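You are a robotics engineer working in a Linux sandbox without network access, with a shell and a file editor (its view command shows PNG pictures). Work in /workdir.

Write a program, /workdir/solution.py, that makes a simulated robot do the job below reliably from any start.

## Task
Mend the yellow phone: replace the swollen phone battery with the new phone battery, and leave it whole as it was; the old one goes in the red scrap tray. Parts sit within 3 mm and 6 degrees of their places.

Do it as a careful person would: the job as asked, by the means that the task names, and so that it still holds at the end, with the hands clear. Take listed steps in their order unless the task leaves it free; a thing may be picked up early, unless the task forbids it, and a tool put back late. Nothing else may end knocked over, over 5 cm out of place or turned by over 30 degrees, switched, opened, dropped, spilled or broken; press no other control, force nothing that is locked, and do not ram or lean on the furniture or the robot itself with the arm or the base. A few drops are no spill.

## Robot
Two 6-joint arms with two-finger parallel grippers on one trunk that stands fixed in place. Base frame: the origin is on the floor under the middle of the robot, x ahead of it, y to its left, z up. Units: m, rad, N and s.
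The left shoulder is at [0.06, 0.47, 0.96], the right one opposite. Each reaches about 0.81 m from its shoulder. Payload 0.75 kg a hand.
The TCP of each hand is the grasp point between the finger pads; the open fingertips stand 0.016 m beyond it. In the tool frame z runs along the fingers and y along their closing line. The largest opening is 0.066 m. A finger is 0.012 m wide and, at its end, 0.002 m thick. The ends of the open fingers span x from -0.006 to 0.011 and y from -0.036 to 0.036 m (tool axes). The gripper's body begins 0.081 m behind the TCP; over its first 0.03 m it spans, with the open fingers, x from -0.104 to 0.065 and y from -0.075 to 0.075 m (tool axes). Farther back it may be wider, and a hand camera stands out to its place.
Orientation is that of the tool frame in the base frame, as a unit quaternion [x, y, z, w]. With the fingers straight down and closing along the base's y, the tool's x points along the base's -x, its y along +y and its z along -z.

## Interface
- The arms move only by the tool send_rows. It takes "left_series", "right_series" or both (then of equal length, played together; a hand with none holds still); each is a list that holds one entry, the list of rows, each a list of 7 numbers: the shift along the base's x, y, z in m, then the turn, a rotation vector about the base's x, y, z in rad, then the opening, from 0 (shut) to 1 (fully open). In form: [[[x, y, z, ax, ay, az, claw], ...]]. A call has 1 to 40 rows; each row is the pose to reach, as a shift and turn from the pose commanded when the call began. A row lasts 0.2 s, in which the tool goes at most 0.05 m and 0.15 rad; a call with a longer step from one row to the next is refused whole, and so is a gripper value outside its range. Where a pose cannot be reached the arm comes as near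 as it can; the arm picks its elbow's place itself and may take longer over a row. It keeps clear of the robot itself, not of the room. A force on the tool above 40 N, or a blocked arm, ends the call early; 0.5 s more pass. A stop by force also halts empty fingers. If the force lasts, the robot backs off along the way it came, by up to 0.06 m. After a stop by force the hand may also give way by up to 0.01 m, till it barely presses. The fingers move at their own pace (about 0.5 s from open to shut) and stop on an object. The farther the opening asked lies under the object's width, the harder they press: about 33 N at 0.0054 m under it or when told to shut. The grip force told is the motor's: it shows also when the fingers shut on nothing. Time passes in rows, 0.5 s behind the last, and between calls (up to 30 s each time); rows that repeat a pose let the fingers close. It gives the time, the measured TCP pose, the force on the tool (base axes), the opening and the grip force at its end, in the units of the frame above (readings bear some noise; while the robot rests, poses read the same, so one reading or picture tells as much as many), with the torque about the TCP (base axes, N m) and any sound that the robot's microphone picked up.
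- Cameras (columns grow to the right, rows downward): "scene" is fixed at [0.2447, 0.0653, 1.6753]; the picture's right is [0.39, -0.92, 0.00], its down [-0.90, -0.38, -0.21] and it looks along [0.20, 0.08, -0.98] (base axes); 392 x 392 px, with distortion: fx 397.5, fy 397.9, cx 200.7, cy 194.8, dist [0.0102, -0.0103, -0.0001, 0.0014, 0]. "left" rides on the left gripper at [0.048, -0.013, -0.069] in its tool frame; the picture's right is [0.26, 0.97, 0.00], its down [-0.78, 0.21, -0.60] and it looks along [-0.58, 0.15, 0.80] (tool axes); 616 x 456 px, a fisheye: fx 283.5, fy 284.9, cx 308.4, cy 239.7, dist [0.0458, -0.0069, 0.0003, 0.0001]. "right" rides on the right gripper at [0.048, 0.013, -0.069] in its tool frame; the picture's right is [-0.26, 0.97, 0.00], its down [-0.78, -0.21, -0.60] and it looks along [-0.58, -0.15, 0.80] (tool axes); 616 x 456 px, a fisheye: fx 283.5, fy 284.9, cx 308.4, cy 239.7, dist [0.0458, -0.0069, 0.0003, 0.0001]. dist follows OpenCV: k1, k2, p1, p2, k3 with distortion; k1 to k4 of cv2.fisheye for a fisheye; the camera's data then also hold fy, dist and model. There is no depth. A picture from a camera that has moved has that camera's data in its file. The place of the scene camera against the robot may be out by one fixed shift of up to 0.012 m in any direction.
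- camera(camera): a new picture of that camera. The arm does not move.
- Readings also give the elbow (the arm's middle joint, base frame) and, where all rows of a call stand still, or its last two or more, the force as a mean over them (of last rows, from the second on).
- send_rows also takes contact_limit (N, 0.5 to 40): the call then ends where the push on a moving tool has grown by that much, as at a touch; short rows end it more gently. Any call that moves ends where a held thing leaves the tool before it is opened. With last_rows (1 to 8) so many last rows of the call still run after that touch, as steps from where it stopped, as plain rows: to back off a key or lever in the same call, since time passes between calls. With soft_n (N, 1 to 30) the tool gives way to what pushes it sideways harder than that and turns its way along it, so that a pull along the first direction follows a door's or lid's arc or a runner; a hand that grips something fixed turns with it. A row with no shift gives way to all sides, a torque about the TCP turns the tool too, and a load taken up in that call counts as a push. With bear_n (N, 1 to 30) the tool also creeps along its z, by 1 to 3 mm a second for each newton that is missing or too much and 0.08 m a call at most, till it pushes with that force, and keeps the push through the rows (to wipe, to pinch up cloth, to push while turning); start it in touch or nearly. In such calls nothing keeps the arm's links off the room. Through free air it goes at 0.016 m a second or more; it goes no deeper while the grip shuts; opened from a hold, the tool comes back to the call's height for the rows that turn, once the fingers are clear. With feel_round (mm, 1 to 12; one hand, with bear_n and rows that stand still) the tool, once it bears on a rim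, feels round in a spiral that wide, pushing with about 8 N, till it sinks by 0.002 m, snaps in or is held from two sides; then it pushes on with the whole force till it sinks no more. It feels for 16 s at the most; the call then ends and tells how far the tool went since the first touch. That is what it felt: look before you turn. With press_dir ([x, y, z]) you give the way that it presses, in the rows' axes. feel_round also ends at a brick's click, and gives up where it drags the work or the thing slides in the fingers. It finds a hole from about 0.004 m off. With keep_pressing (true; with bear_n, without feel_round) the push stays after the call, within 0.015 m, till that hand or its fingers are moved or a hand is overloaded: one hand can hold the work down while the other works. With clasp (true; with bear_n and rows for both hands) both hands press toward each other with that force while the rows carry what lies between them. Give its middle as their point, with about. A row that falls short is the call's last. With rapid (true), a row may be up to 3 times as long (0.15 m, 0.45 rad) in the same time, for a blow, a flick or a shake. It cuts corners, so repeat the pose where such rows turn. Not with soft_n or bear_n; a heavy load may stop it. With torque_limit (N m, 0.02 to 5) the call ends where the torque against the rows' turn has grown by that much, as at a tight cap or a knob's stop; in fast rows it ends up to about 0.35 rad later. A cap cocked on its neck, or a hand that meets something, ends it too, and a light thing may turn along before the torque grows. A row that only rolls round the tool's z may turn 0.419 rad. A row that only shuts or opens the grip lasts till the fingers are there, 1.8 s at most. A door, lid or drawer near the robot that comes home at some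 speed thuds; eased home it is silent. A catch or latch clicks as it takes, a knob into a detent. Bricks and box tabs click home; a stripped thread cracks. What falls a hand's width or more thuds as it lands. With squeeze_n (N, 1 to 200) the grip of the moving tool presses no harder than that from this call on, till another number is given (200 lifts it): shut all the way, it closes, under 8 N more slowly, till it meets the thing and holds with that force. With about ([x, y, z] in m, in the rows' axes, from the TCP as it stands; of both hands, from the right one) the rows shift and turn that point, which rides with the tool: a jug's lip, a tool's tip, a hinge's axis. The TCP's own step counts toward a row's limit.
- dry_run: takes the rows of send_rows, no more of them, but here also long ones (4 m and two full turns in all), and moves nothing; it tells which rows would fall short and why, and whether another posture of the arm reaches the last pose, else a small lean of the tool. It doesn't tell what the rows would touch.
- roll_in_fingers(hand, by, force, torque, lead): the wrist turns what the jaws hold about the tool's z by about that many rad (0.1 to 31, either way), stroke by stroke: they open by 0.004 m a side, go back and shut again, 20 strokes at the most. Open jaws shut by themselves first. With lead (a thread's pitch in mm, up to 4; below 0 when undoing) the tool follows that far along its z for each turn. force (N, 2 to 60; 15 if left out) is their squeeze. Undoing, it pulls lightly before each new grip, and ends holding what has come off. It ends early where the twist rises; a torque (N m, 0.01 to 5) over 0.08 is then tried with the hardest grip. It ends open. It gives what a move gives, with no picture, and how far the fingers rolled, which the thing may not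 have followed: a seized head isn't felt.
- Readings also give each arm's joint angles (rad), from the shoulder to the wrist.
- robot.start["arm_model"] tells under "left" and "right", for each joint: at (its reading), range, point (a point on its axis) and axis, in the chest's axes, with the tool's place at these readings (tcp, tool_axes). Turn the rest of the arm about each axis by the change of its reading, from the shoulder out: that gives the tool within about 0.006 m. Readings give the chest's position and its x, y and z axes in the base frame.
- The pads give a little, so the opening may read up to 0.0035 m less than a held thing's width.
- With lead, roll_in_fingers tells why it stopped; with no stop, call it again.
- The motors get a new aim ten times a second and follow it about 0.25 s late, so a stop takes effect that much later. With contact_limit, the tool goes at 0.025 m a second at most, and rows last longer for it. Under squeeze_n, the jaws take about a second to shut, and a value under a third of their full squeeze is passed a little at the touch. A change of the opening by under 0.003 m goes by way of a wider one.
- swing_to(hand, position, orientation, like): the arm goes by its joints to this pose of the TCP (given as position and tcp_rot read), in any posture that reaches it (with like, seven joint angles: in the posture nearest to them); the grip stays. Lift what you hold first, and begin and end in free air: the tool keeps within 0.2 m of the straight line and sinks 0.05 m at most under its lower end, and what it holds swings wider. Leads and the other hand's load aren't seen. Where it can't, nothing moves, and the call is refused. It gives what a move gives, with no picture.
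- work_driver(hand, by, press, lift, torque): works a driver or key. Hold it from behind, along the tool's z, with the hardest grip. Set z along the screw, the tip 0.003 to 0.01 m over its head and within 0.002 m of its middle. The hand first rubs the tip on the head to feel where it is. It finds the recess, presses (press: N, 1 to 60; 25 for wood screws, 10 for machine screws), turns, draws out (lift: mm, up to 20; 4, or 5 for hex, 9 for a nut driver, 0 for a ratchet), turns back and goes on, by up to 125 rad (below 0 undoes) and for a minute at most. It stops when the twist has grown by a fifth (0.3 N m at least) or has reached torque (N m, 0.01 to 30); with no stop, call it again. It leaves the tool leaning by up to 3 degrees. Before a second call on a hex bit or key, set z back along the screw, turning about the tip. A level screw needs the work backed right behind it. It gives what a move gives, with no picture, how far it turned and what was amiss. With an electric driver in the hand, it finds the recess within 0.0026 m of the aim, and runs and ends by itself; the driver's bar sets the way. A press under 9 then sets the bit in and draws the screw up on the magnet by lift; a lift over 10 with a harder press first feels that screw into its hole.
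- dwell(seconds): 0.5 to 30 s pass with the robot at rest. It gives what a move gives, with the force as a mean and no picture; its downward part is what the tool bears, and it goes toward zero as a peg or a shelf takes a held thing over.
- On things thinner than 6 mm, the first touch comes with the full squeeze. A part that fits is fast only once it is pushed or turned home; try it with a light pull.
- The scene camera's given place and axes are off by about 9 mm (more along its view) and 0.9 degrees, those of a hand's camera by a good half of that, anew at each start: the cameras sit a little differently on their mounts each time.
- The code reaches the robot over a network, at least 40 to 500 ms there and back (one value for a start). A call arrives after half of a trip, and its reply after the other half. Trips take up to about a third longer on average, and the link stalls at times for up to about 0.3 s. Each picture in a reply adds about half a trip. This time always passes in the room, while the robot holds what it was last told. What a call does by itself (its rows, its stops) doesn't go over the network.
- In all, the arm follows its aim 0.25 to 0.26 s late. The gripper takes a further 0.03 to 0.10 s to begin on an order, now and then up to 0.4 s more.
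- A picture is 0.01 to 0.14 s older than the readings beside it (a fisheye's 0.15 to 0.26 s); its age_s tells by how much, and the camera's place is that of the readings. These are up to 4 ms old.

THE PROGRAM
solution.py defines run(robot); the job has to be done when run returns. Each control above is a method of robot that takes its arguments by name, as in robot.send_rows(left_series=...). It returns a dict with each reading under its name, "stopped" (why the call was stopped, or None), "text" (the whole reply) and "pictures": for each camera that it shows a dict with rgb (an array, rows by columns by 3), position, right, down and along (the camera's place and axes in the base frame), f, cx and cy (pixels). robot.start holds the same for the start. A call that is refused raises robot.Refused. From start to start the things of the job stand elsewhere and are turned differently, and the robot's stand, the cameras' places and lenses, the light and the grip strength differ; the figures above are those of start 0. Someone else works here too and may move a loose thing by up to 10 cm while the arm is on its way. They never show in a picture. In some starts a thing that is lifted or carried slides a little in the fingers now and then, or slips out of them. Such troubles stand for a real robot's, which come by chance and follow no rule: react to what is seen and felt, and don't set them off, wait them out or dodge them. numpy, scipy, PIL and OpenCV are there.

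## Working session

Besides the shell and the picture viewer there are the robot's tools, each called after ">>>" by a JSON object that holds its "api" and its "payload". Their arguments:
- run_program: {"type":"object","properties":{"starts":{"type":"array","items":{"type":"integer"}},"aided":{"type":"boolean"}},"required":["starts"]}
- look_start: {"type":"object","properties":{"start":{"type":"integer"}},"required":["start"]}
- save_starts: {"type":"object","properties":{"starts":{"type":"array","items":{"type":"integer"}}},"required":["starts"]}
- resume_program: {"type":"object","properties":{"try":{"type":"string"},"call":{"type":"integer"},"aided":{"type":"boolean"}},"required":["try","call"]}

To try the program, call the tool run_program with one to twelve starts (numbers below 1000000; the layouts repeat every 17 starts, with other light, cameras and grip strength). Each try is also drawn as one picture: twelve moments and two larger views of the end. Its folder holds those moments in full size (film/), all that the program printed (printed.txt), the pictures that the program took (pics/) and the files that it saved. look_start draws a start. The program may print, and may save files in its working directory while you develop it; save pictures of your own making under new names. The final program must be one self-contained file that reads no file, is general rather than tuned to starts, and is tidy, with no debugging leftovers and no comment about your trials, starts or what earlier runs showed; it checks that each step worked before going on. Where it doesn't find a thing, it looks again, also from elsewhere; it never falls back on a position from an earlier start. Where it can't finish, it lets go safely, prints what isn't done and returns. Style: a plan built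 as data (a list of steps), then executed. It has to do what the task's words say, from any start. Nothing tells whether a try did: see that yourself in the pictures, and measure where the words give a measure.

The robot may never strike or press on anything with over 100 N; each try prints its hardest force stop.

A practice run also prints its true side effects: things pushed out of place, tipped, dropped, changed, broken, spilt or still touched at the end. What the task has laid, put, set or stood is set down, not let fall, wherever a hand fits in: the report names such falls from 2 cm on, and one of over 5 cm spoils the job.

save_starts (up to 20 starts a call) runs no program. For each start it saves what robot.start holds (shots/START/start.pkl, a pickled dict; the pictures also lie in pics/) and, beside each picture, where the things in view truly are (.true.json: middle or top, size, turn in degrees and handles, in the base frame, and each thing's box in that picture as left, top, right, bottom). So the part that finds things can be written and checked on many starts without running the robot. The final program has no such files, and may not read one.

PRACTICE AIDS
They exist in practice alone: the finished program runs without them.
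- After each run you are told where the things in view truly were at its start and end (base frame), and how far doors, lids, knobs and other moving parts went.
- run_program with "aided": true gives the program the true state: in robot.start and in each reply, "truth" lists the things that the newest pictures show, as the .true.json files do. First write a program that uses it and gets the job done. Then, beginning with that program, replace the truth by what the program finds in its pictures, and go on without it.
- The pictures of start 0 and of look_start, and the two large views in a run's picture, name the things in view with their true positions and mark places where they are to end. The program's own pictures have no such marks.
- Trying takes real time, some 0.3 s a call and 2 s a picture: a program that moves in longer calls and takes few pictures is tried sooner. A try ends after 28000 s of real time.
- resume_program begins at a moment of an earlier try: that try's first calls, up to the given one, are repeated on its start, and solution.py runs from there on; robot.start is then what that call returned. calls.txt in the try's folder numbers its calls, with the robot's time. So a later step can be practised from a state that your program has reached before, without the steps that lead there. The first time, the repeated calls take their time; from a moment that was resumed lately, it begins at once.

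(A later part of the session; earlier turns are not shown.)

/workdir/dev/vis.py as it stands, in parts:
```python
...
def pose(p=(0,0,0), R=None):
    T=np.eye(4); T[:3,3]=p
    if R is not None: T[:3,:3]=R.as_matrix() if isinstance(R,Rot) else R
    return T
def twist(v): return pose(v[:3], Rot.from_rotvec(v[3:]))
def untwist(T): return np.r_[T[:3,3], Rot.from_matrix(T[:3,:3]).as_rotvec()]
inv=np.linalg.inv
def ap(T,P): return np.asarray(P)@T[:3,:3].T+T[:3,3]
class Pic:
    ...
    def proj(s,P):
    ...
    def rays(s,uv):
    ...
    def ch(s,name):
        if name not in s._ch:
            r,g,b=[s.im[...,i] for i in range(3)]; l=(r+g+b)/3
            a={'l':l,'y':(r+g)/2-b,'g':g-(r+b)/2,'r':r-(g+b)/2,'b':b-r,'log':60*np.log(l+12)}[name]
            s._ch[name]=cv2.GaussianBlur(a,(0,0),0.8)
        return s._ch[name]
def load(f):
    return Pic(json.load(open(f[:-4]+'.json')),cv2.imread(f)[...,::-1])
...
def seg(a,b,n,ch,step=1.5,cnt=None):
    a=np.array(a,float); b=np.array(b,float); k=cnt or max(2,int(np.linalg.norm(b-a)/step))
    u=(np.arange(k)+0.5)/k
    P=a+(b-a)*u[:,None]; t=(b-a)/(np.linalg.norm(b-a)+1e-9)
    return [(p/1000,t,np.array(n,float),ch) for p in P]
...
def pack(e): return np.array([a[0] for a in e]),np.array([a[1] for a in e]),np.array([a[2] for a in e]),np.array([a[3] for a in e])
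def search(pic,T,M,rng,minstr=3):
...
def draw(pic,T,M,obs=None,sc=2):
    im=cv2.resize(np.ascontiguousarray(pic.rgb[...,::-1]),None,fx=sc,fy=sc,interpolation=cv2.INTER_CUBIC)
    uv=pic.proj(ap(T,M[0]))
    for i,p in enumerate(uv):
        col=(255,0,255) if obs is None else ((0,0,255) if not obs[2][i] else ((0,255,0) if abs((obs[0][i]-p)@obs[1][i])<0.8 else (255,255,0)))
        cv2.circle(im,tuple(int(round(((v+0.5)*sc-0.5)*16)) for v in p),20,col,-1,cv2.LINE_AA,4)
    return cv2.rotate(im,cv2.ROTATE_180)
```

>>> {"api": "run_program", "payload": {"starts": [1,2,3,4,5,6,7,8,9,10], "aided": true}}

```text
start 1: the program ran to its end; ended at 16 s after 14 calls; force stops 0; side effects: none; picture: runs/006_start1/film.png
truly, at the start (base frame, m): new phone battery middle [0.403, 0.015, 0.778], turned -116.0 degrees; phone back cover middle [0.495, 0.138, 0.787], turned -90.0 degrees; red scrap tray top [0.545, 0.008, 0.764], turned -90.0 degrees; battery rest middle [0.403, 0.015, 0.767], turned -116.0 degrees; red scrap tray middle [0.545, 0.008, 0.774], turned -90.0 degrees; microfibre cloth middle [0.447, 0.432, 0.761], its own corners [[0.548, 0.352, 0.761], [0.529, 0.528, 0.761], [0.352, 0.51, 0.761], [0.371, 0.334, 0.761]], 100% lying open; phone repair leaflet middle [0.736, 0.227, 0.893], turned -96.0 degrees
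truly, at the end (base frame, m): new phone battery middle [0.403, 0.015, 0.778], turned -116.0 degrees; phone back cover middle [0.495, 0.138, 0.787], turned -90.0 degrees; red scrap tray top [0.545, 0.008, 0.764], turned -90.0 degrees; battery rest middle [0.403, 0.015, 0.767], turned -116.0 degrees; red scrap tray middle [0.545, 0.008, 0.774], turned -90.0 degrees; microfibre cloth middle [0.447, 0.432, 0.761], its own corners [[0.548, 0.352, 0.761], [0.529, 0.528, 0.761], [0.352, 0.51, 0.761], [0.371, 0.334, 0.761]], 100% lying open; phone repair leaflet middle [0.736, 0.227, 0.893], turned -96.0 degrees
right t=1.6 cmd [ 0.3 -0.2  1. ] err [-0.5  0.4  1. ] rot [-0.1  0.2  0. ] F [1.5 3.  0.5] gap 0.0661 0.1 None []
left t=4.6 cmd [0.4 0.2 1. ] err [ 0.6 -1.4 -2.9] rot [-0.   1.2 -0.6] F [ 2.  -2.4  0.3] gap 0.0661 0.1 None []
left t=6.1 cmd [0.4 0.2 1. ] err [ 0.4 -1.3 -3. ] rot [-0.   1.2 -0.6] F [ 1.3 -0.4  0.6] gap 0.0661 0.1 None []
right t=7.8 cmd [ 0.3 -0.2  1. ] err [-0.5 -0.2  0.9] rot [-0.1  0.2  0. ] F [1.5 2.9 0.6] gap 0.0661 0.1 None []
left t=9.7 cmd [0.4 0.2 1. ] err [ 0.1 -1.2 -3.2] rot [-0.2  1.3 -0.9] F [ 1.6 -0.6  0.7] gap 0.04 0.0 None []
right t=11.7 cmd [ 0.3 -0.2  1. ] err [-0.4 -0.2  1.1] rot [0.2 0.1 0. ] F [2.1 3.1 0.3] gap 0.04 0.1 None []
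left t=13.5 cmd [0.4 0.2 1. ] err [ 0.7 -1.3 -2.7] rot [-0.3  0.9 -0.7] F [ 1. -1. -1.] gap 0.013 0.0 None []
right t=15.4 cmd [ 0.3 -0.2  1. ] err [-0.3 -1.1  1. ] rot [0.1 0.  0. ] F [1.1 1.5 1.2] gap 0.013 0.2 None []

start 2: the program ran to its end; ended at 21 s after 14 calls; force stops 0; side effects: none; picture: runs/006_start2/film.png
truly, at the start (base frame, m): new phone battery middle [0.377, -0.011, 0.778], turned -87.0 degrees; phone back cover middle [0.495, 0.138, 0.787], turned -90.0 degrees; red scrap tray top [0.541, 0.004, 0.764], turned -93.0 degrees; battery rest middle [0.377, -0.011, 0.767], turned -87.0 degrees; red scrap tray middle [0.541, 0.004, 0.774], turned -93.0 degrees; microfibre cloth middle [0.447, 0.432, 0.761], its own corners [[0.547, 0.352, 0.761], [0.528, 0.528, 0.761], [0.352, 0.51, 0.761], [0.371, 0.334, 0.761]], 100% lying open
truly, at the end (base frame, m): new phone battery middle [0.377, -0.011, 0.778], turned -87.0 degrees; phone back cover middle [0.495, 0.138, 0.787], turned -90.0 degrees; red scrap tray top [0.541, 0.004, 0.764], turned -93.0 degrees; battery rest middle [0.377, -0.011, 0.767], turned -87.0 degrees; microfibre cloth middle [0.447, 0.432, 0.761], its own corners [[0.547, 0.352, 0.761], [0.528, 0.528, 0.761], [0.352, 0.51, 0.761], [0.371, 0.334, 0.761]], 100% lying open; red scrap tray middle [0.541, 0.004, 0.774], turned -93.0 degrees; phone repair leaflet middle [0.758, 0.216, 0.893], turned -87.0 degrees
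right t=2.1 cmd [ 0.3 -0.2  1. ] err [-0.8  0.1 -0.7] rot [ 0.2  0.3 -0.2] F [2.1 2.  0.6] gap 0.066 0.1 None []
left t=5.4 cmd [0.4 0.2 1. ] err [-3.3 -0.4  3.4] rot [-0.4  0.6 -0.6] F [ 0.2 -1.   1. ] gap 0.066 0.1 None []
left t=7.3 cmd [0.4 0.2 1. ] err [-3.4 -0.2  2.9] rot [-0.3  0.7 -0.5] F [-0.4 -0.4  1.2] gap 0.066 0.1 None []
right t=9.7 cmd [ 0.3 -0.2  1. ] err [-1.2 -0.8 -0.8] rot [ 0.1  0.3 -0.2] F [ 1.5  1.1 -0.4] gap 0.066 0.1 None []
left t=12.4 cmd [0.4 0.2 1. ] err [-3.8 -0.2  1.7] rot [-0.3  0.8 -0.7] F [ 0.4 -0.1  0.6] gap 0.04 0.2 None []
right t=15.0 cmd [ 0.3 -0.2  1. ] err [-1.4 -1.2 -0.7] rot [ 0.1  0.3 -0.2] F [ 1.1  2.  -1.2] gap 0.04 0.0 None []
left t=17.7 cmd [0.4 0.2 1. ] err [-3.8 -0.2  1.4] rot [-0.7  0.7 -0.9] F [ 0.4 -0.6  0.9] gap 0.013 0.1 None []
right t=20.4 cmd [ 0.3 -0.2  1. ] err [-1.5 -1.4 -0.7] rot [ 0.1  0.5 -0.2] F [-0.5  1.2 -0.3] gap 0.013 0.1 None []

start 3: the program ran to its end; ended at 15 s after 14 calls; force stops 0; side effects: none; picture: runs/006_start3/film.png
truly, at the start (base frame, m): new phone battery middle [0.377, 0.029, 0.778], turned -91.0 degrees; phone back cover middle [0.495, 0.138, 0.787], turned -90.0 degrees; red scrap tray top [0.548, 0.031, 0.764], turned -78.0 degrees; battery rest middle [0.377, 0.029, 0.767], turned -91.0 degrees; microfibre cloth middle [0.447, 0.432, 0.761], its own corners [[0.547, 0.352, 0.761], [0.528, 0.528, 0.761], [0.352, 0.51, 0.761], [0.371, 0.334, 0.761]], 100% lying open; red scrap tray middle [0.548, 0.031, 0.774], turned -78.0 degrees; phone repair leaflet middle [0.739, 0.201, 0.893], turned -88.0 degrees
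truly, at the end (base frame, m): new phone battery middle [0.377, 0.029, 0.778], turned -91.0 degrees; phone back cover middle [0.495, 0.138, 0.787], turned -90.0 degrees; red scrap tray top [0.548, 0.031, 0.764], turned -78.0 degrees; battery rest middle [0.377, 0.029, 0.767], turned -91.0 degrees; red scrap tray middle [0.548, 0.031, 0.774], turned -78.0 degrees; microfibre cloth middle [0.447, 0.432, 0.761], its own corners [[0.547, 0.352, 0.761], [0.528, 0.528, 0.761], [0.352, 0.51, 0.761], [0.371, 0.334, 0.761]], 100% lying open; phone repair leaflet middle [0.739, 0.201, 0.893], turned -88.0 degrees
right t=1.8 cmd [ 0.3 -0.2  1. ] err [-1.   0.8  0.9] rot [-0.2  0.5  0. ] F [2.1 2.1 0.7] gap 0.066 0.0 None []
left t=4.7 cmd [0.4 0.2 1. ] err [ 0.2 -1.7 -2.1] rot [-0.3  1.3 -0.4] F [ 2.3 -1.3  0.4] gap 0.066 0.1 None []
left t=6.3 cmd [0.4 0.2 1. ] err [-0.2 -1.4 -2.9] rot [-0.4  1.2 -0.5] F [ 2.6 -1.   1.1] gap 0.066 0.0 None []
right t=7.9 cmd [ 0.3 -0.2  1. ] err [-1.2  0.3  0.9] rot [-0.1  0.5 -0.1] F [1.2 2.4 0.5] gap 0.066 0.1 None []
left t=9.8 cmd [0.4 0.2 1. ] err [-0.9 -1.  -3.3] rot [-0.2  1.3 -0.6] F [ 0.7 -0.5 -0.9] gap 0.04 0.1 None []
right t=11.6 cmd [ 0.3 -0.2  1. ] err [-0.8  0.6  0.7] rot [ 0.   0.2 -0.1] F [ 1.5  1.8 -0.2] gap 0.04 0.1 None []
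left t=13.5 cmd [0.4 0.2 1. ] err [-1.1 -1.6 -2.8] rot [-0.4  1.4 -0.8] F [ 1.5 -1.2  0.4] gap 0.013 0.1 None []
right t=15.3 cmd [ 0.3 -0.2  1. ] err [-1.4  0.6  0.8] rot [0.1 0.3 0. ] F [0.1 1.4 0.5] gap 0.013 0.0 None []

start 4: the program ran to its end; ended at 16 s after 14 calls; force stops 0; side effects: none; picture: runs/006_start4/film.png
truly, at the start (base frame, m): new phone battery middle [0.386, -0.003, 0.778], turned -101.0 degrees; phone back cover middle [0.495, 0.138, 0.787], turned -90.0 degrees; red scrap tray top [0.525, 0.007, 0.764], turned -90.0 degrees; battery rest middle [0.386, -0.003, 0.767], turned -101.0 degrees; microfibre cloth middle [0.447, 0.432, 0.761], its own corners [[0.548, 0.352, 0.761], [0.529, 0.528, 0.761], [0.352, 0.51, 0.761], [0.371, 0.334, 0.761]], 100% lying open; red scrap tray middle [0.525, 0.007, 0.774], turned -90.0 degrees
truly, at the end (base frame, m): new phone battery middle [0.386, -0.003, 0.778], turned -101.0 degrees; phone back cover middle [0.495, 0.138, 0.787], turned -90.0 degrees; red scrap tray top [0.525, 0.007, 0.764], turned -90.0 degrees; battery rest middle [0.386, -0.003, 0.767], turned -101.0 degrees; red scrap tray middle [0.525, 0.007, 0.774], turned -90.0 degrees; microfibre cloth middle [0.447, 0.432, 0.761], its own corners [[0.548, 0.352, 0.761], [0.529, 0.528, 0.761], [0.352, 0.51, 0.761], [0.371, 0.334, 0.761]], 100% lying open; phone repair leaflet middle [0.728, 0.181, 0.893], turned -94.0 degrees
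right t=1.8 cmd [ 0.3 -0.2  1. ] err [-1.6  0.1  0.7] rot [ 0.   0.2 -0.2] F [1.4 2.7 0.8] gap 0.0659 0.0 None []
left t=4.7 cmd [0.4 0.2 1. ] err [-1.4 -1.   4.1] rot [-0.7  0.5 -0.3] F [ 0.6 -0.9  1.8] gap 0.0659 0.1 None []
left t=6.3 cmd [0.4 0.2 1. ] err [-1.5 -0.9  3.7] rot [-0.7  0.5 -0.3] F [-0.3  0.3  0.6] gap 0.0659 0.0 None []
right t=8.0 cmd [ 0.3 -0.2  1. ] err [-1.5 -0.4  0.3] rot [ 0.   0.2 -0.2] F [1.5 1.4 1.3] gap 0.0659 0.1 None []
left t=9.8 cmd [0.4 0.2 1. ] err [-1.  -1.5  3.7] rot [-0.8  0.3 -0.6] F [ 0.3 -0.8  0.9] gap 0.04 0.1 None []
right t=11.7 cmd [ 0.3 -0.2  1. ] err [-2.7  0.   0.4] rot [0.2 0.5 0.3] F [ 1.7  2.4 -0.3] gap 0.04 0.1 None []
left t=13.5 cmd [0.4 0.2 1. ] err [-1.5 -0.7  2.1] rot [-0.6  0.5 -0.5] F [-0.1  0.3  0.7] gap 0.013 0.0 None []
right t=15.4 cmd [ 0.3 -0.2  1. ] err [-2.3 -0.9  0.6] rot [0.  0.5 0.1] F [0.5 0.8 0.1] gap 0.013 0.1 None []

start 5: the program ran to its end; ended at 20 s after 14 calls; force stops 0; side effects: none; picture: runs/006_start5/film.png
truly, at the start (base frame, m): new phone battery middle [0.435, 0.058, 0.778], turned -92.0 degrees; phone back cover middle [0.545, 0.188, 0.787], turned -90.0 degrees; red scrap tray top [0.585, 0.057, 0.764], turned -84.0 degrees; battery rest middle [0.435, 0.058, 0.767], turned -92.0 degrees; red scrap tray middle [0.585, 0.057, 0.774], turned -84.0 degrees; microfibre cloth middle [0.497, 0.482, 0.761], its own corners [[0.598, 0.402, 0.761], [0.579, 0.578, 0.761], [0.402, 0.56, 0.761], [0.421, 0.384, 0.761]], 100% lying open
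truly, at the end (base frame, m): new phone battery middle [0.435, 0.058, 0.778], turned -92.0 degrees; phone back cover middle [0.545, 0.188, 0.787], turned -90.0 degrees; red scrap tray top [0.585, 0.057, 0.764], turned -84.0 degrees; battery rest middle [0.435, 0.058, 0.767], turned -92.0 degrees; red scrap tray middle [0.585, 0.057, 0.774], turned -84.0 degrees; microfibre cloth middle [0.497, 0.482, 0.761], its own corners [[0.598, 0.402, 0.761], [0.579, 0.578, 0.761], [0.402, 0.56, 0.761], [0.421, 0.384, 0.761]], 100% lying open; phone repair leaflet middle [0.776, 0.273, 0.893], turned -89.0 degrees
right t=2.3 cmd [ 0.3 -0.2  1. ] err [-0.6  0.   5.5] rot [ 0.2  0.3 -0.2] F [0.9 2.6 0.5] gap 0.0659 0.1 None []
left t=5.5 cmd [0.4 0.2 1. ] err [-1.1 -1.   3.5] rot [-0.7  0.5 -0.3] F [-0.3  0.   1.6] gap 0.0659 0.0 None []
left t=7.3 cmd [0.4 0.2 1. ] err [-1.2 -0.9  3.1] rot [-0.7  0.7 -0.4] F [-0.5 -0.1  1.6] gap 0.0659 0.1 None []
right t=9.5 cmd [ 0.3 -0.2  1. ] err [-1.1 -0.7  5.5] rot [ 0.2  0.3 -0.3] F [0.9 1.4 0.5] gap 0.0659 0.1 None []
left t=11.9 cmd [0.4 0.2 1. ] err [-1.4 -0.6  1.8] rot [-0.6  0.8 -0.5] F [-1.2 -0.3 -0.2] gap 0.0402 0.0 None []
right t=14.4 cmd [ 0.3 -0.2  1. ] err [-0.3 -1.7  5.7] rot [ 0.1  0.1 -0.2] F [ 0.4  1.2 -0.3] gap 0.0402 0.0 None []
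left t=16.8 cmd [0.4 0.2 1. ] err [-1.3 -0.8  1.7] rot [-0.8  0.8 -0.7] F [-0.7  0.2  0.8] gap 0.0129 0.1 None []
right t=19.3 cmd [ 0.3 -0.2  1. ] err [ 0.  -1.3  5.7] rot [ 0.2  0.  -0.2] F [1.4 1.5 1.2] gap 0.0129 0.1 None []

start 6: the program ran to its end; ended at 19 s after 14 calls; force stops 0; side effects: none; picture: runs/006_start6/film.png
truly, at the start (base frame, m): new phone battery middle [0.408, -0.015, 0.778], turned -79.0 degrees; phone back cover middle [0.495, 0.138, 0.787], turned -90.0 degrees; red scrap tray top [0.54, 0.009, 0.764], turned -91.0 degrees; battery rest middle [0.408, -0.015, 0.767], turned -79.0 degrees; red scrap tray middle [0.54, 0.009, 0.774], turned -91.0 degrees; microfibre cloth middle [0.447, 0.432, 0.761], its own corners [[0.548, 0.352, 0.761], [0.529, 0.528, 0.761], [0.352, 0.51, 0.761], [0.371, 0.334, 0.761]], 100% lying open; phone repair leaflet middle [0.753, 0.214, 0.893], turned -94.0 degrees
truly, at the end (base frame, m): new phone battery middle [0.408, -0.015, 0.778], turned -79.0 degrees; phone back cover middle [0.495, 0.138, 0.787], turned -90.0 degrees; red scrap tray top [0.54, 0.009, 0.764], turned -91.0 degrees; battery rest middle [0.408, -0.015, 0.767], turned -79.0 degrees; red scrap tray middle [0.54, 0.009, 0.774], turned -91.0 degrees; microfibre cloth middle [0.447, 0.432, 0.761], its own corners [[0.548, 0.352, 0.761], [0.529, 0.528, 0.761], [0.352, 0.51, 0.761], [0.371, 0.334, 0.761]], 100% lying open; phone repair leaflet middle [0.753, 0.214, 0.893], turned -94.0 degrees
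right t=1.9 cmd [ 0.3 -0.2  1. ] err [-0.2  2.5  1.6] rot [-0.2  0.1  0.1] F [1.  2.7 1.2] gap 0.066 0.0 None []
left t=5.0 cmd [0.4 0.2 1. ] err [-0.7 -0.7  3.3] rot [-0.6  0.6 -0.4] F [ 0.1 -0.1  1.9] gap 0.066 0.1 None []
left t=6.8 cmd [0.4 0.2 1. ] err [-0.9 -0.6  2.9] rot [-0.6  0.6 -0.4] F [ 0.7 -0.6  1.3] gap 0.066 0.1 None []
right t=8.9 cmd [ 0.3 -0.2  1. ] err [0.  1.8 1.8] rot [-0.1  0.1  0.1] F [ 2.6  1.7 -0.3] gap 0.066 0.0 None []
left t=11.2 cmd [0.4 0.2 1. ] err [-1.  -0.2  2.3] rot [-0.6  0.6 -0.3] F [ 1.7 -0.1  1.6] gap 0.0399 0.1 None []
right t=13.6 cmd [ 0.3 -0.2  1. ] err [0.5 1.9 1.7] rot [0.  0.  0.1] F [1.  1.9 1.8] gap 0.0399 0.1 None []
left t=16.0 cmd [0.4 0.2 1. ] err [-1.1  0.   1.7] rot [-0.6  0.6 -0.4] F [0.2 0.  1.3] gap 0.0129 0.0 None []
right t=18.4 cmd [ 0.3 -0.2  1. ] err [-0.5  0.7  1.6] rot [-0.2  0.2  0.1] F [-0.3 -0.4  0. ] gap 0.0129 0.1 None []

start 7: the program ran to its end; ended at 17 s after 14 calls; force stops 0; side effects: none; picture: runs/006_start7/film.png
truly, at the start (base frame, m): new phone battery middle [0.402, 0.023, 0.778], turned -96.0 degrees; phone back cover middle [0.495, 0.138, 0.787], turned -90.0 degrees; red scrap tray top [0.534, 0.015, 0.764], turned -97.0 degrees; microfibre cloth middle [0.447, 0.432, 0.761], its own corners [[0.548, 0.352, 0.761], [0.529, 0.528, 0.761], [0.352, 0.51, 0.761], [0.371, 0.334, 0.761]], 100% lying open; battery rest middle [0.402, 0.023, 0.767], turned -96.0 degrees; phone repair leaflet middle [0.728, 0.162, 0.893], turned -92.0 degrees; red scrap tray middle [0.534, 0.015, 0.774], turned -97.0 degrees
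truly, at the end (base frame, m): new phone battery middle [0.402, 0.023, 0.778], turned -96.0 degrees; phone back cover middle [0.495, 0.138, 0.787], turned -90.0 degrees; red scrap tray top [0.534, 0.015, 0.764], turned -97.0 degrees; battery rest middle [0.402, 0.023, 0.767], turned -96.0 degrees; red scrap tray middle [0.534, 0.015, 0.774], turned -97.0 degrees; microfibre cloth middle [0.447, 0.432, 0.761], its own corners [[0.548, 0.352, 0.761], [0.529, 0.528, 0.761], [0.352, 0.51, 0.761], [0.371, 0.334, 0.761]], 100% lying open; phone repair leaflet middle [0.728, 0.162, 0.893], turned -92.0 degrees
right t=1.8 cmd [ 0.3 -0.2  1. ] err [-1.1  2.1 -0.9] rot [-0.3  0.5 -0.1] F [1.6 3.2 0.7] gap 0.066 0.0 None []
left t=4.9 cmd [0.4 0.2 1. ] err [3.4 2.1 0.4] rot [-0.5  0.4  0.3] F [ 2.4 -1.7  0.6] gap 0.066 0.1 None []
left t=6.5 cmd [0.4 0.2 1. ] err [ 3.   2.1 -0.1] rot [-0.5  0.5  0.3] F [ 1.  -1.3  1.3] gap 0.066 0.1 None []
right t=8.4 cmd [ 0.3 -0.2  1. ] err [-1.6  1.4 -1.2] rot [-0.3  0.5 -0.1] F [0.9 1.1 0.2] gap 0.066 0.0 None []
left t=10.4 cmd [0.4 0.2 1. ] err [ 2.3  1.9 -0.7] rot [-0.4  0.4  0. ] F [ 1.4 -0.4 -0.3] gap 0.04 0.1 None []
right t=12.5 cmd [ 0.3 -0.2  1. ] err [-1.8  1.  -1.3] rot [-0.3  0.5 -0.1] F [1.1 2.4 0.2] gap 0.04 0.1 None []
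left t=14.5 cmd [0.4 0.2 1. ] err [ 1.7  1.5 -1.1] rot [-0.7  0.7  0.1] F [ 0.3 -0.6  0.5] gap 0.013 0.2 None []
right t=16.6 cmd [ 0.3 -0.2  1. ] err [-1.9  0.8 -1.1] rot [-0.3  0.5 -0.1] F [0.4 0.9 0.7] gap 0.013 0.0 None []

start 8: the program ran to its end; ended at 16 s after 14 calls; force stops 0; side effects: none; picture: runs/006_start8/film.png
truly, at the start (base frame, m): new phone battery middle [0.376, -0.011, 0.778], turned -75.0 degrees; phone back cover middle [0.495, 0.138, 0.787], turned -90.0 degrees; red scrap tray top [0.536, 0.004, 0.764], turned -100.0 degrees; battery rest middle [0.376, -0.011, 0.767], turned -75.0 degrees; red scrap tray middle [0.536, 0.004, 0.774], turned -100.0 degrees; microfibre cloth middle [0.447, 0.432, 0.761], its own corners [[0.548, 0.352, 0.761], [0.529, 0.528, 0.761], [0.352, 0.51, 0.761], [0.371, 0.334, 0.761]], 100% lying open; phone repair leaflet middle [0.728, 0.256, 0.893], turned -92.0 degrees
truly, at the end (base frame, m): new phone battery middle [0.376, -0.011, 0.778], turned -75.0 degrees; phone back cover middle [0.495, 0.138, 0.787], turned -90.0 degrees; red scrap tray top [0.536, 0.004, 0.764], turned -100.0 degrees; battery rest middle [0.376, -0.011, 0.767], turned -75.0 degrees; red scrap tray middle [0.536, 0.004, 0.774], turned -100.0 degrees; microfibre cloth middle [0.447, 0.432, 0.761], its own corners [[0.548, 0.352, 0.761], [0.529, 0.528, 0.761], [0.352, 0.51, 0.761], [0.371, 0.334, 0.761]], 100% lying open; phone repair leaflet middle [0.728, 0.256, 0.893], turned -92.0 degrees
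right t=1.8 cmd [ 0.3 -0.2  1. ] err [ 0.9  4.4 -0.9] rot [-0.2  0.3  0.3] F [2.  1.9 0. ] gap 0.066 0.0 None []
left t=4.7 cmd [0.4 0.2 1. ] err [-1.2 -2.7 -2.6] rot [-0.2  1.4 -0.6] F [ 2.  -1.7  1.3] gap 0.066 0.1 None []
left t=6.3 cmd [0.4 0.2 1. ] err [-1.1 -2.4 -3.1] rot [-0.4  1.4 -0.7] F [ 1.1 -1.7  0.5] gap 0.066 0.0 None []
right t=8.0 cmd [ 0.3 -0.2  1. ] err [ 0.9  3.4 -1. ] rot [-0.2  0.3  0.2] F [0.7 1.6 1.1] gap 0.066 0.0 None []
left t=9.9 cmd [0.4 0.2 1. ] err [-0.5 -2.1 -2.9] rot [-0.5  1.2 -0.5] F [ 2.1 -0.2 -0.5] gap 0.04 0.0 None []
right t=11.8 cmd [ 0.3 -0.2  1. ] err [ 0.7  3.2 -0.7] rot [0.  0.3 0.3] F [1.5 2.1 1. ] gap 0.04 0.2 None []
left t=13.7 cmd [0.4 0.2 1. ] err [-0.9  0.2 -4. ] rot [ 0.   1.3 -0.5] F [0.9 1.1 0.4] gap 0.0131 0.1 None []
right t=15.7 cmd [ 0.3 -0.2  1. ] err [ 1.8  2.5 -0.9] rot [-0.1  0.1  0.3] F [1.9 1.8 0.6] gap 0.0131 0.1 None []

start 9: the program ran to its end; ended at 16 s after 14 calls; force stops 0; side effects: none; picture: runs/006_start9/film.png
truly, at the start (base frame, m): new phone battery middle [0.347, 0.188, 0.778], turned -74.0 degrees; phone back cover middle [0.495, 0.238, 0.787], turned -90.0 degrees; red scrap tray top [0.526, 0.119, 0.764], turned -89.0 degrees; battery rest middle [0.347, 0.188, 0.767], turned -74.0 degrees; microfibre cloth middle [0.447, 0.532, 0.761], its own corners [[0.548, 0.452, 0.761], [0.529, 0.628, 0.761], [0.352, 0.61, 0.761], [0.371, 0.434, 0.761]], 100% lying open; red scrap tray middle [0.526, 0.119, 0.774], turned -89.0 degrees; phone repair leaflet middle [0.743, 0.266, 0.893], turned -84.0 degrees
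truly, at the end (base frame, m): new phone battery middle [0.347, 0.188, 0.778], turned -74.0 degrees; phone back cover middle [0.495, 0.238, 0.787], turned -90.0 degrees; red scrap tray top [0.526, 0.119, 0.764], turned -89.0 degrees; battery rest middle [0.347, 0.188, 0.767], turned -74.0 degrees; red scrap tray middle [0.526, 0.119, 0.774], turned -89.0 degrees; phone repair leaflet middle [0.743, 0.266, 0.893], turned -84.0 degrees; microfibre cloth middle [0.447, 0.532, 0.761], its own corners [[0.548, 0.452, 0.761], [0.529, 0.628, 0.761], [0.352, 0.61, 0.761], [0.371, 0.434, 0.761]], 100% lying open
right t=2.4 cmd [ 0.3 -0.2  1. ] err [0.2 2.2 5.2] rot [0.2 0.3 0. ] F [ 1.3  2.3 -0.2] gap 0.0659 0.1 None []
left t=5.3 cmd [0.4 0.2 1. ] err [1.9 2.6 3. ] rot [-0.7  0.4  0.3] F [-0.1  0.2  1.4] gap 0.0659 0.0 None []
left t=6.9 cmd [0.4 0.2 1. ] err [1.7 2.5 2.7] rot [-0.7  0.4  0.4] F [ 0.1  0.3 -0.2] gap 0.0659 0.0 None []
right t=8.6 cmd [ 0.3 -0.2  1. ] err [-0.3  1.3  5.1] rot [0.2 0.5 0. ] F [0.9 2.2 0.6] gap 0.0659 0.1 None []
left t=10.4 cmd [0.4 0.2 1. ] err [1.1 2.3 1.9] rot [-0.6  0.4  0.2] F [0.  0.4 0.3] gap 0.04 0.0 None []
right t=12.3 cmd [ 0.3 -0.2  1. ] err [-0.5  0.8  5.1] rot [0.1 0.3 0. ] F [ 1.   1.5 -0.6] gap 0.04 0.2 None []
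left t=14.2 cmd [0.4 0.2 1. ] err [0.7 1.3 2. ] rot [-0.8  0.5 -0.2] F [0.8 0.7 1.5] gap 0.0131 0.0 None []
right t=16.1 cmd [ 0.3 -0.2  1. ] err [-0.4  1.3  4.9] rot [0.2 0.3 0. ] F [1.6 2.1 1.1] gap 0.0131 0.1 None []

start 10: the program ran to its end; ended at 17 s after 14 calls; force stops 0; side effects: none; picture: runs/006_start10/film.png
truly, at the start (base frame, m): new phone battery middle [0.408, 0.034, 0.778], turned -77.0 degrees; phone back cover middle [0.495, 0.138, 0.787], turned -90.0 degrees; red scrap tray top [0.55, 0.029, 0.764], turned -89.0 degrees; battery rest middle [0.408, 0.034, 0.767], turned -77.0 degrees; microfibre cloth middle [0.447, 0.432, 0.761], its own corners [[0.548, 0.352, 0.761], [0.529, 0.528, 0.761], [0.352, 0.51, 0.761], [0.371, 0.334, 0.761]], 100% lying open; red scrap tray middle [0.55, 0.029, 0.774], turned -89.0 degrees
truly, at the end (base frame, m): new phone battery middle [0.408, 0.034, 0.778], turned -77.0 degrees; phone back cover middle [0.495, 0.138, 0.787], turned -90.0 degrees; red scrap tray top [0.55, 0.029, 0.764], turned -89.0 degrees; battery rest middle [0.408, 0.034, 0.767], turned -77.0 degrees; red scrap tray middle [0.55, 0.029, 0.774], turned -89.0 degrees; microfibre cloth middle [0.447, 0.432, 0.761], its own corners [[0.548, 0.352, 0.761], [0.529, 0.528, 0.761], [0.352, 0.51, 0.761], [0.371, 0.334, 0.761]], 100% lying open; phone repair leaflet middle [0.741, 0.163, 0.893], turned -94.0 degrees
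right t=1.8 cmd [ 0.3 -0.2  1. ] err [-1.4  0.4  0.4] rot [-0.1  0.3 -0.2] F [1.7 2.2 0.4] gap 0.066 0.0 None []
left t=4.8 cmd [0.4 0.2 1. ] err [-2.1 -1.4  4.1] rot [-0.8  0.6 -0.4] F [ 0.9 -1.1  2.1] gap 0.066 0.0 None []
left t=6.4 cmd [0.4 0.2 1. ] err [-2.1 -1.1  3.4] rot [-0.7  0.6 -0.6] F [ 1.3 -0.9  0.8] gap 0.066 0.0 None []
right t=8.1 cmd [ 0.3 -0.2  1. ] err [-1.6 -0.1  0.4] rot [-0.1  0.3 -0.2] F [1.6 1.5 0.8] gap 0.066 0.1 None []
left t=10.5 cmd [0.4 0.2 1. ] err [-1.7  0.1  2.3] rot [-0.3  0.5 -0.6] F [-0.8  0.  -0.5] gap 0.0399 0.1 None []
right t=12.4 cmd [ 0.3 -0.2  1. ] err [-1.7  0.2  0.6] rot [0.2 0.3 0.2] F [ 1.3  1.2 -0.4] gap 0.0399 0.0 None []
left t=14.4 cmd [0.4 0.2 1. ] err [-2.  -0.8  2.4] rot [-0.7  0.6 -0.8] F [-0.1  0.   2.3] gap 0.0129 0.1 None []
right t=16.3 cmd [ 0.3 -0.2  1. ] err [-1.6 -0.4  0.5] rot [0.1 0.3 0.2] F [1.  2.2 0.8] gap 0.0129 0.2 None []
```

```bash
cd /workdir; ls runs; python3 -c "
import cv2,numpy as np
a=cv2.imread('runs/005_start0/pics/010_left.png'); b=cv2.imread('runs/005_start0/pics/019_left.png')
g=lambda a:(255*(a/255.)**0.45).astype(np.uint8)
cv2.imwrite('w/a.png',np.vstack([cv2.resize(g(x)[140:330,150:440],None,fx=4,fy=4,interpolation=cv2.INTER_CUBIC) for x in (a,b)]))
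"
```

```text
002_start1
003_start0
004_start0
005_start0
006_start1
006_start10
006_start2
006_start3
006_start4
006_start5
006_start6
006_start7
006_start8
006_start9
```

View /workdir/w/a.png

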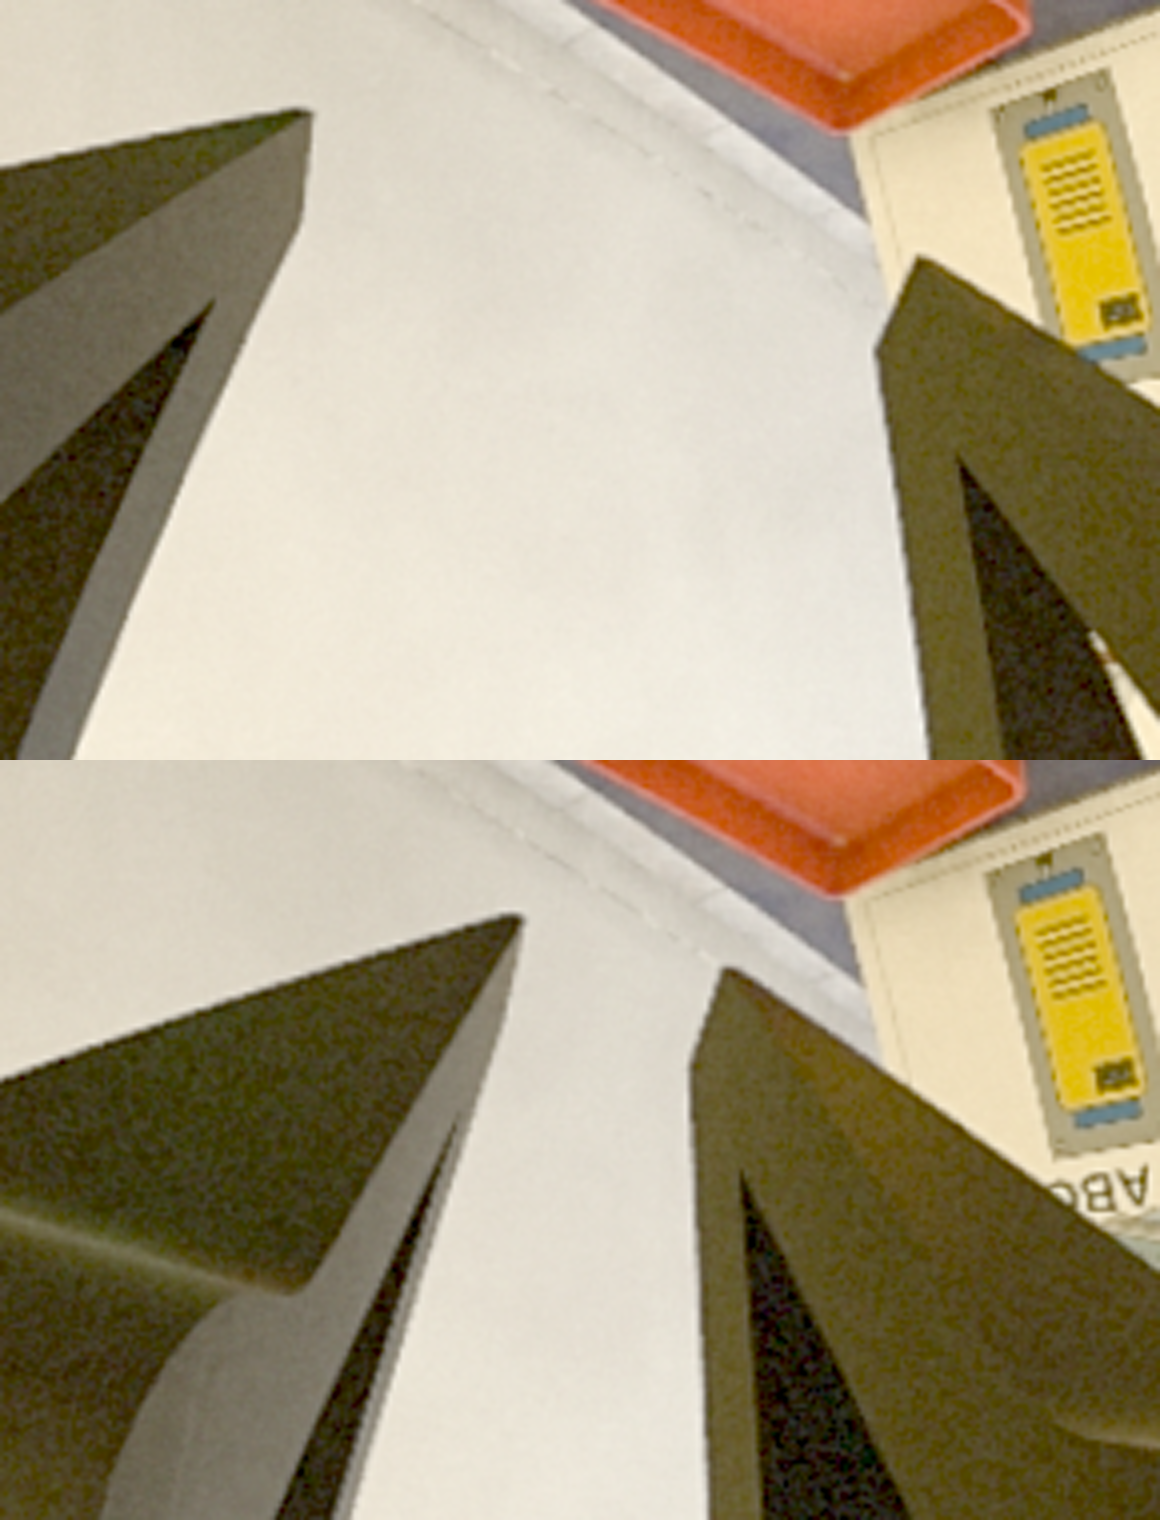

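```bash
cd /workdir; cat > dev/m2.py <<'EOF'
import sys; sys.path.insert(0,'dev')
from vis import *
import glob,pickle
def nominal(side):
    s=1 if side=='left' else -1
    r=np.array([0.2558*s,0.9667,0]); a=np.array([-0.5773,0.1528*s,0.8021]); a-=r*(r@a); a/=np.linalg.norm(a); r/=np.linalg.norm(r)
    return pose((0.048,-0.0127*s,-0.0697),np.c_[r,np.cross(a,r),a])
log=pickle.load(open('runs/005_start0/fingers.pkl','rb'))
T=nominal('left')
pic=Pic(log[2][2]); g=log[2][1]
def tri(uvs,ys):
    A=[];b=[]
    for uv,y in zip(uvs,ys):
        d=T[:3,:3]@pic.rays(np.array(uv)-0.375); M=np.eye(3)-np.outer(d,d); A.append(M); b.append(M@(T[:3,3]-[0,y,0]))
    return np.linalg.lstsq(np.vstack(A),np.concatenate(b),rcond=None)[0]*1000
print(g,tri([(227.75,168),(379.5,204)],[-g/2,g/2]),tri([(225.5,195.5),(369,227.5)],[-g/2,g/2]))
# dark contour back-projected onto the inner face planes
im=np.full((700,1400,3),255,np.uint8)
for k,s in enumerate((-1,1)):
    pic=Pic(log[0][2]); g=log[0][1]
    zs=np.arange(-0.07,0.03,0.0001428); xs=np.arange(-0.05,0.05,0.0001428)
    Z,X=np.meshgrid(zs[:700],xs[:700],indexing='ij'); uv=pic.proj(ap(inv(T),np.stack([X,X*0+s*g/2+0.000,Z],-1))).astype(np.float32)
    im[:,700*k:700*k+700]=(255*(cv2.remap(np.ascontiguousarray(pic.rgb[...,::-1]),uv[...,0],uv[...,1],cv2.INTER_CUBIC)/255.)**0.45)
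for i in range(0,700,70):
    cv2.line(im,(0,i),(1400,i),(0,255,255),1); cv2.putText(im,str(-70+i//7),(0,i+12),0,0.4,(0,0,255))
for i in range(0,1400,70):
    cv2.line(im,(i,0),(i,700),(0,255,255),1); cv2.putText(im,str(-50+i%700//7),(i,690),0,0.4,(0,0,255))
cv2.imwrite('w/a.png',im)
EOF
python3 dev/m2.py
```

```text
0.05 [10.39057921 -3.6096765  10.69953543] [ 0.35366614 -3.34520309 11.22416826]
```

View /workdir/w/a.png

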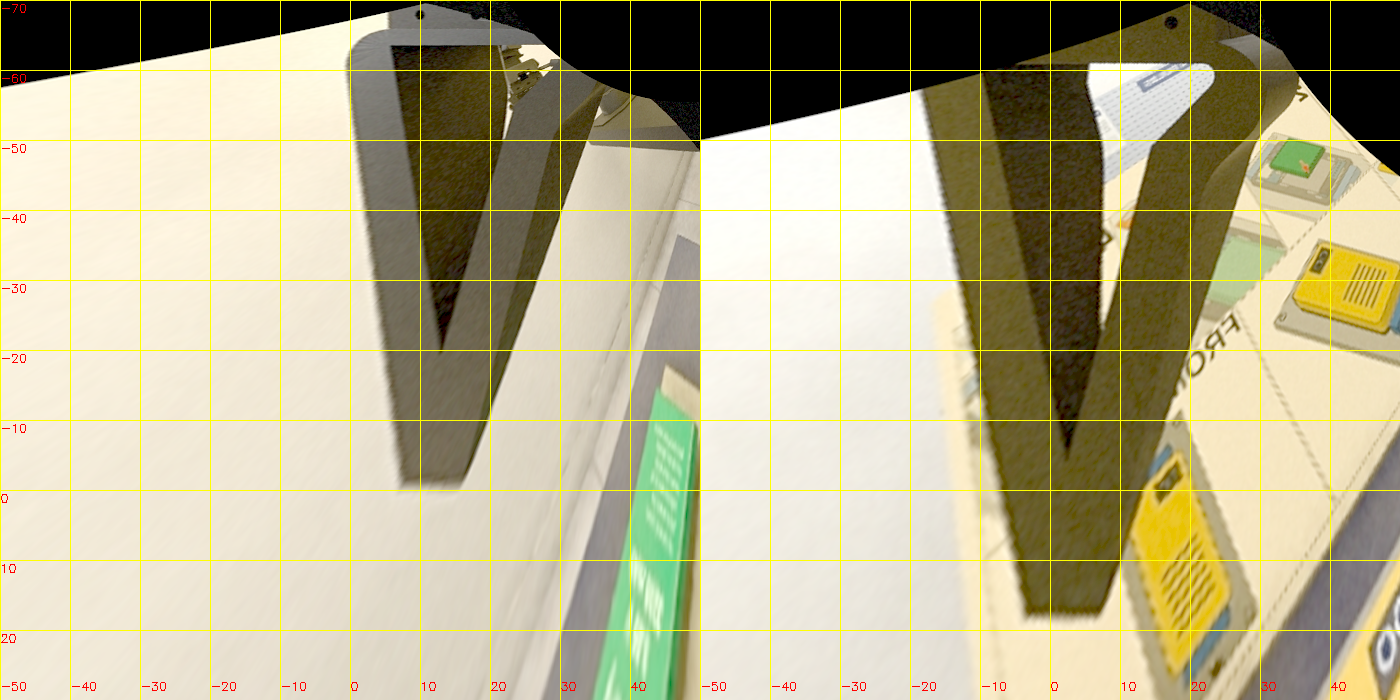

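```bash
cd /workdir; cat > dev/m2.py <<'EOF'
import sys; sys.path.insert(0,'dev')
from vis import *
import glob,pickle
def nominal(side):
    s=1 if side=='left' else -1
    r=np.array([0.2558*s,0.9667,0]); a=np.array([-0.5773,0.1528*s,0.8021]); a-=r*(r@a); a/=np.linalg.norm(a); r/=np.linalg.norm(r)
    return pose((0.048,-0.0127*s,-0.0697),np.c_[r,np.cross(a,r),a])
def fmodel(p,gap):
    e=[]
    for s in (-1,1):
        h=gap*500+p['w0']
        pt=lambda x,w,z:(x,s*(h+w),z)
        e+=seg(pt(p['xa0'],0,14),pt(p['xa1'],p['wa1'],-45),(1,s*1,0),'log',cnt=16)
        e+=seg(pt(-3.5,0,p['z0']),pt(4,0,p['z1']),(0,s*1,-1),'log',cnt=6)
        e+=seg(pt(p['xc0'],p['wc0'],14),pt(p['xc1'],p['wc1'],-8),(-1,-s*1,0),'log',cnt=8)
        e+=seg(pt(p['xc1'],p['wc1'],-8),pt(p['xc2'],p['wc2'],-30),(-1,-s*1,0),'log',cnt=8)
    return e
if __name__=='__main__':
    par=dict(w0=0,xa0=-5.4,xa1=-17,wa1=0,z0=16,z1=16,xc0=6,wc0=1.5,xc1=12,wc1=5,xc2=18,wc2=9)
    groups=[]
    for f in sorted(glob.glob('runs/00[56]_start*/fingers.pkl')):
        log=pickle.load(open(f,'rb'))
        for side in ('left','right'):
            groups.append((f,side,[(g,Pic(d)) for s,g,d in log if s==side and g>0.01]))
    # coarse search of the camera's shift
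    Ts=[]
    for f,side,L in groups:
        T0=inv(nominal(side)); best=None
        G=np.stack(np.meshgrid(*[np.arange(-12,12.1,1.5)]*3),-1).reshape(-1,3)/1000; sc=0
        for g,pic in L:
            P,Tg,N,C=pack(fmodel(par,g)); ch=cv2.GaussianBlur(pic.ch('log'),(0,0),2)
            for sg in (1,-1):
                uv=pic.proj(ap(T0,P[None]-G[:,None]+sg*N*0.0008))
                sc=sc-sg*map_coordinates(ch,[uv[...,1],uv[...,0]],order=1,mode='nearest').sum(1)
        Ts.append(T0@pose(-G[sc.argmax()]))
    free=list(par)
    for rng in (10,6,4,3,2):
        obs=[[search(pic,T,pack(fmodel(par,g)),rng,6) for g,pic in L] for (f,side,L),T in zip(groups,Ts)]
        n=len(groups)
        def res(x):
            p={k:par[k]+v for k,v in zip(free,x[6*n:])}; out=[]; cache={}
            for i,((f,side,L),T) in enumerate(zip(groups,Ts)):
                T=T@twist(x[6*i:6*i+6]*1e-3)
                for (g,pic),(q,nn,ok,st) in zip(L,obs[i]):
                    if g not in cache: cache[g]=pack(fmodel(p,g))[0]
                    out.append(((pic.proj(ap(T,cache[g][ok]))-q[ok])*nn[ok]).sum(1))
                d=untwist(inv(nominal(side))@inv(T)); out.append(np.r_[d[:3]/0.003,d[3:]/0.005]*0.25)
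            out.append([(p['z0']+p['z1'])/2-16]); out.append([(p['xa0']+p['xc0'])*0.2])
            return np.concatenate(out)
        r=least_squares(res,np.zeros(6*n+len(free)),loss='cauchy',f_scale=max(0.4,rng/5),max_nfev=6)
        Ts=[T@twist(r.x[6*i:6*i+6]*1e-3) for i,T in enumerate(Ts)]; par={k:par[k]+v for k,v in zip(free,r.x[6*n:])}
        print(rng,np.median(abs(r.fun)).round(3),{k:round(float(v),2) for k,v in par.items()})
    for (f,side,L),T in zip(groups,Ts):
        C=inv(T); N=nominal(side)
        print(f[5:16],side,((C[:3,3]-N[:3,3])*1000).round(1),np.degrees(Rot.from_matrix(C[:3,:3]@N[:3,:3].T).as_rotvec()).round(2))
    pickle.dump((par,{(f,s):T for (f,s,L),T in zip(groups,Ts)}),open('w/m2.pkl','wb'))
    cv2.imwrite('w/a.png',np.vstack([np.hstack([draw(groups[i][2][j][1],Ts[i],pack(fmodel(par,groups[i][2][j][0])),obs[i][j])[:700,200:1000] for j in (0,2)]) for i in (0,5)]))
EOF
time python3 dev/m2.py
```

```text
10 0.34 {'w0': 0.17, 'xa0': -5.8, 'xa1': -26.64, 'wa1': 5.55, 'z0': 17.41, 'z1': 17.47, 'xc0': 5.47, 'wc0': 2.02, 'xc1': 10.87, 'wc1': 8.68, 'xc2': 15.25, 'wc2': 18.25}
6 0.224 {'w0': 0.25, 'xa0': -5.64, 'xa1': -27.31, 'wa1': 6.12, 'z0': 16.81, 'z1': 16.82, 'xc0': 5.22, 'wc0': 2.31, 'xc1': 9.78, 'wc1': 11.65, 'xc2': 14.06, 'wc2': 21.88}
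4 0.175 {'w0': 0.19, 'xa0': -5.29, 'xa1': -26.81, 'wa1': 6.04, 'z0': 15.71, 'z1': 15.72, 'xc0': 5.0, 'wc0': 2.33, 'xc1': 9.46, 'wc1': 12.03, 'xc2': 13.86, 'wc2': 21.89}
3 0.15 {'w0': 0.14, 'xa0': -3.32, 'xa1': -24.51, 'wa1': 5.9, 'z0': 14.42, 'z1': 14.46, 'xc0': 6.42, 'wc0': 2.03, 'xc1': 10.95, 'wc1': 11.6, 'xc2': 15.42, 'wc2': 21.33}
2 0.136 {'w0': 0.1, 'xa0': -1.31, 'xa1': -22.55, 'wa1': 5.91, 'z0': 14.0, 'z1': 14.17, 'xc0': 8.27, 'wc0': 1.98, 'xc1': 12.79, 'wc1': 11.55, 'xc2': 17.25, 'wc2': 21.26}
005_start0/ left [-1.6  2.5  2.6] [-0.52 -0.01 -0.19]
005_start0/ right [ 3.1 -1.5 -4.1] [-0.05  0.33  0.36]
006_start1/ left [-2.4  2.2  2. ] [ 0.06 -0.1   0.43]
006_start1/ right [-11.4   4.7   2.7] [ 0.37 -0.27  0.3 ]
006_start10 left [-5.1 -1.6 -2.7] [0.32 0.1  0.32]
006_start10 right [-0.8  1.2 -2.3] [ 0.07 -0.07  0.08]
006_start2/ left [-3.1  4.1  1.2] [ 0.   -0.05 -0.37]
006_start2/ right [-5.4 -1.4 -0.7] [ 0.42 -0.29 -0.27]
006_start3/ left [-7.6  4.8  0.3] [-0.16 -0.21 -0.53]
006_start3/ right [-4.5 -4.7  1.2] [0.26 0.48 0.25]
006_start4/ left [ 0.4 -2.   0.5] [0.15 0.27 0.19]
006_start4/ right [ 6.2  8.3 -5.8] [-0.19  0.74  0.1 ]
006_start5/ left [ 5.7 -2.4 -1.2] [ 0.17  0.1  -0.21]
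006_start5/ right [ 5.4 -3.8  3.2] [-0.59  0.26  0.88]
006_start6/ left [ 2.5  6.2 -0.7] [ 0.02  0.32 -0.59]
006_start6/ right [ 1.1 -3.5 -1.6] [-0.43 -0.13  0.18]
006_start7/ left [-2.2  1.6  2.4] [-0.66  0.16 -0.36]
006_start7/ right [-0.3  0.3 -3. ] [ 0.32 -0.47  0.02]
006_start8/ left [ 1.5 -1.9 -4.7] [ 0.18 -0.43  0.24]
006_start8/ right [-5.3 -5.8  2.9] [ 0.43 -0.3   0.64]
006_start9/ left [-2.4  0.4  7. ] [-0.44 -0.13  0.42]
006_start9/ right [ 2.4 -5.4 -3.5] [ 0.42 -0.62 -0.27]
real	0m44.374s
user	0m48.606s
sys	0m0.782s
```

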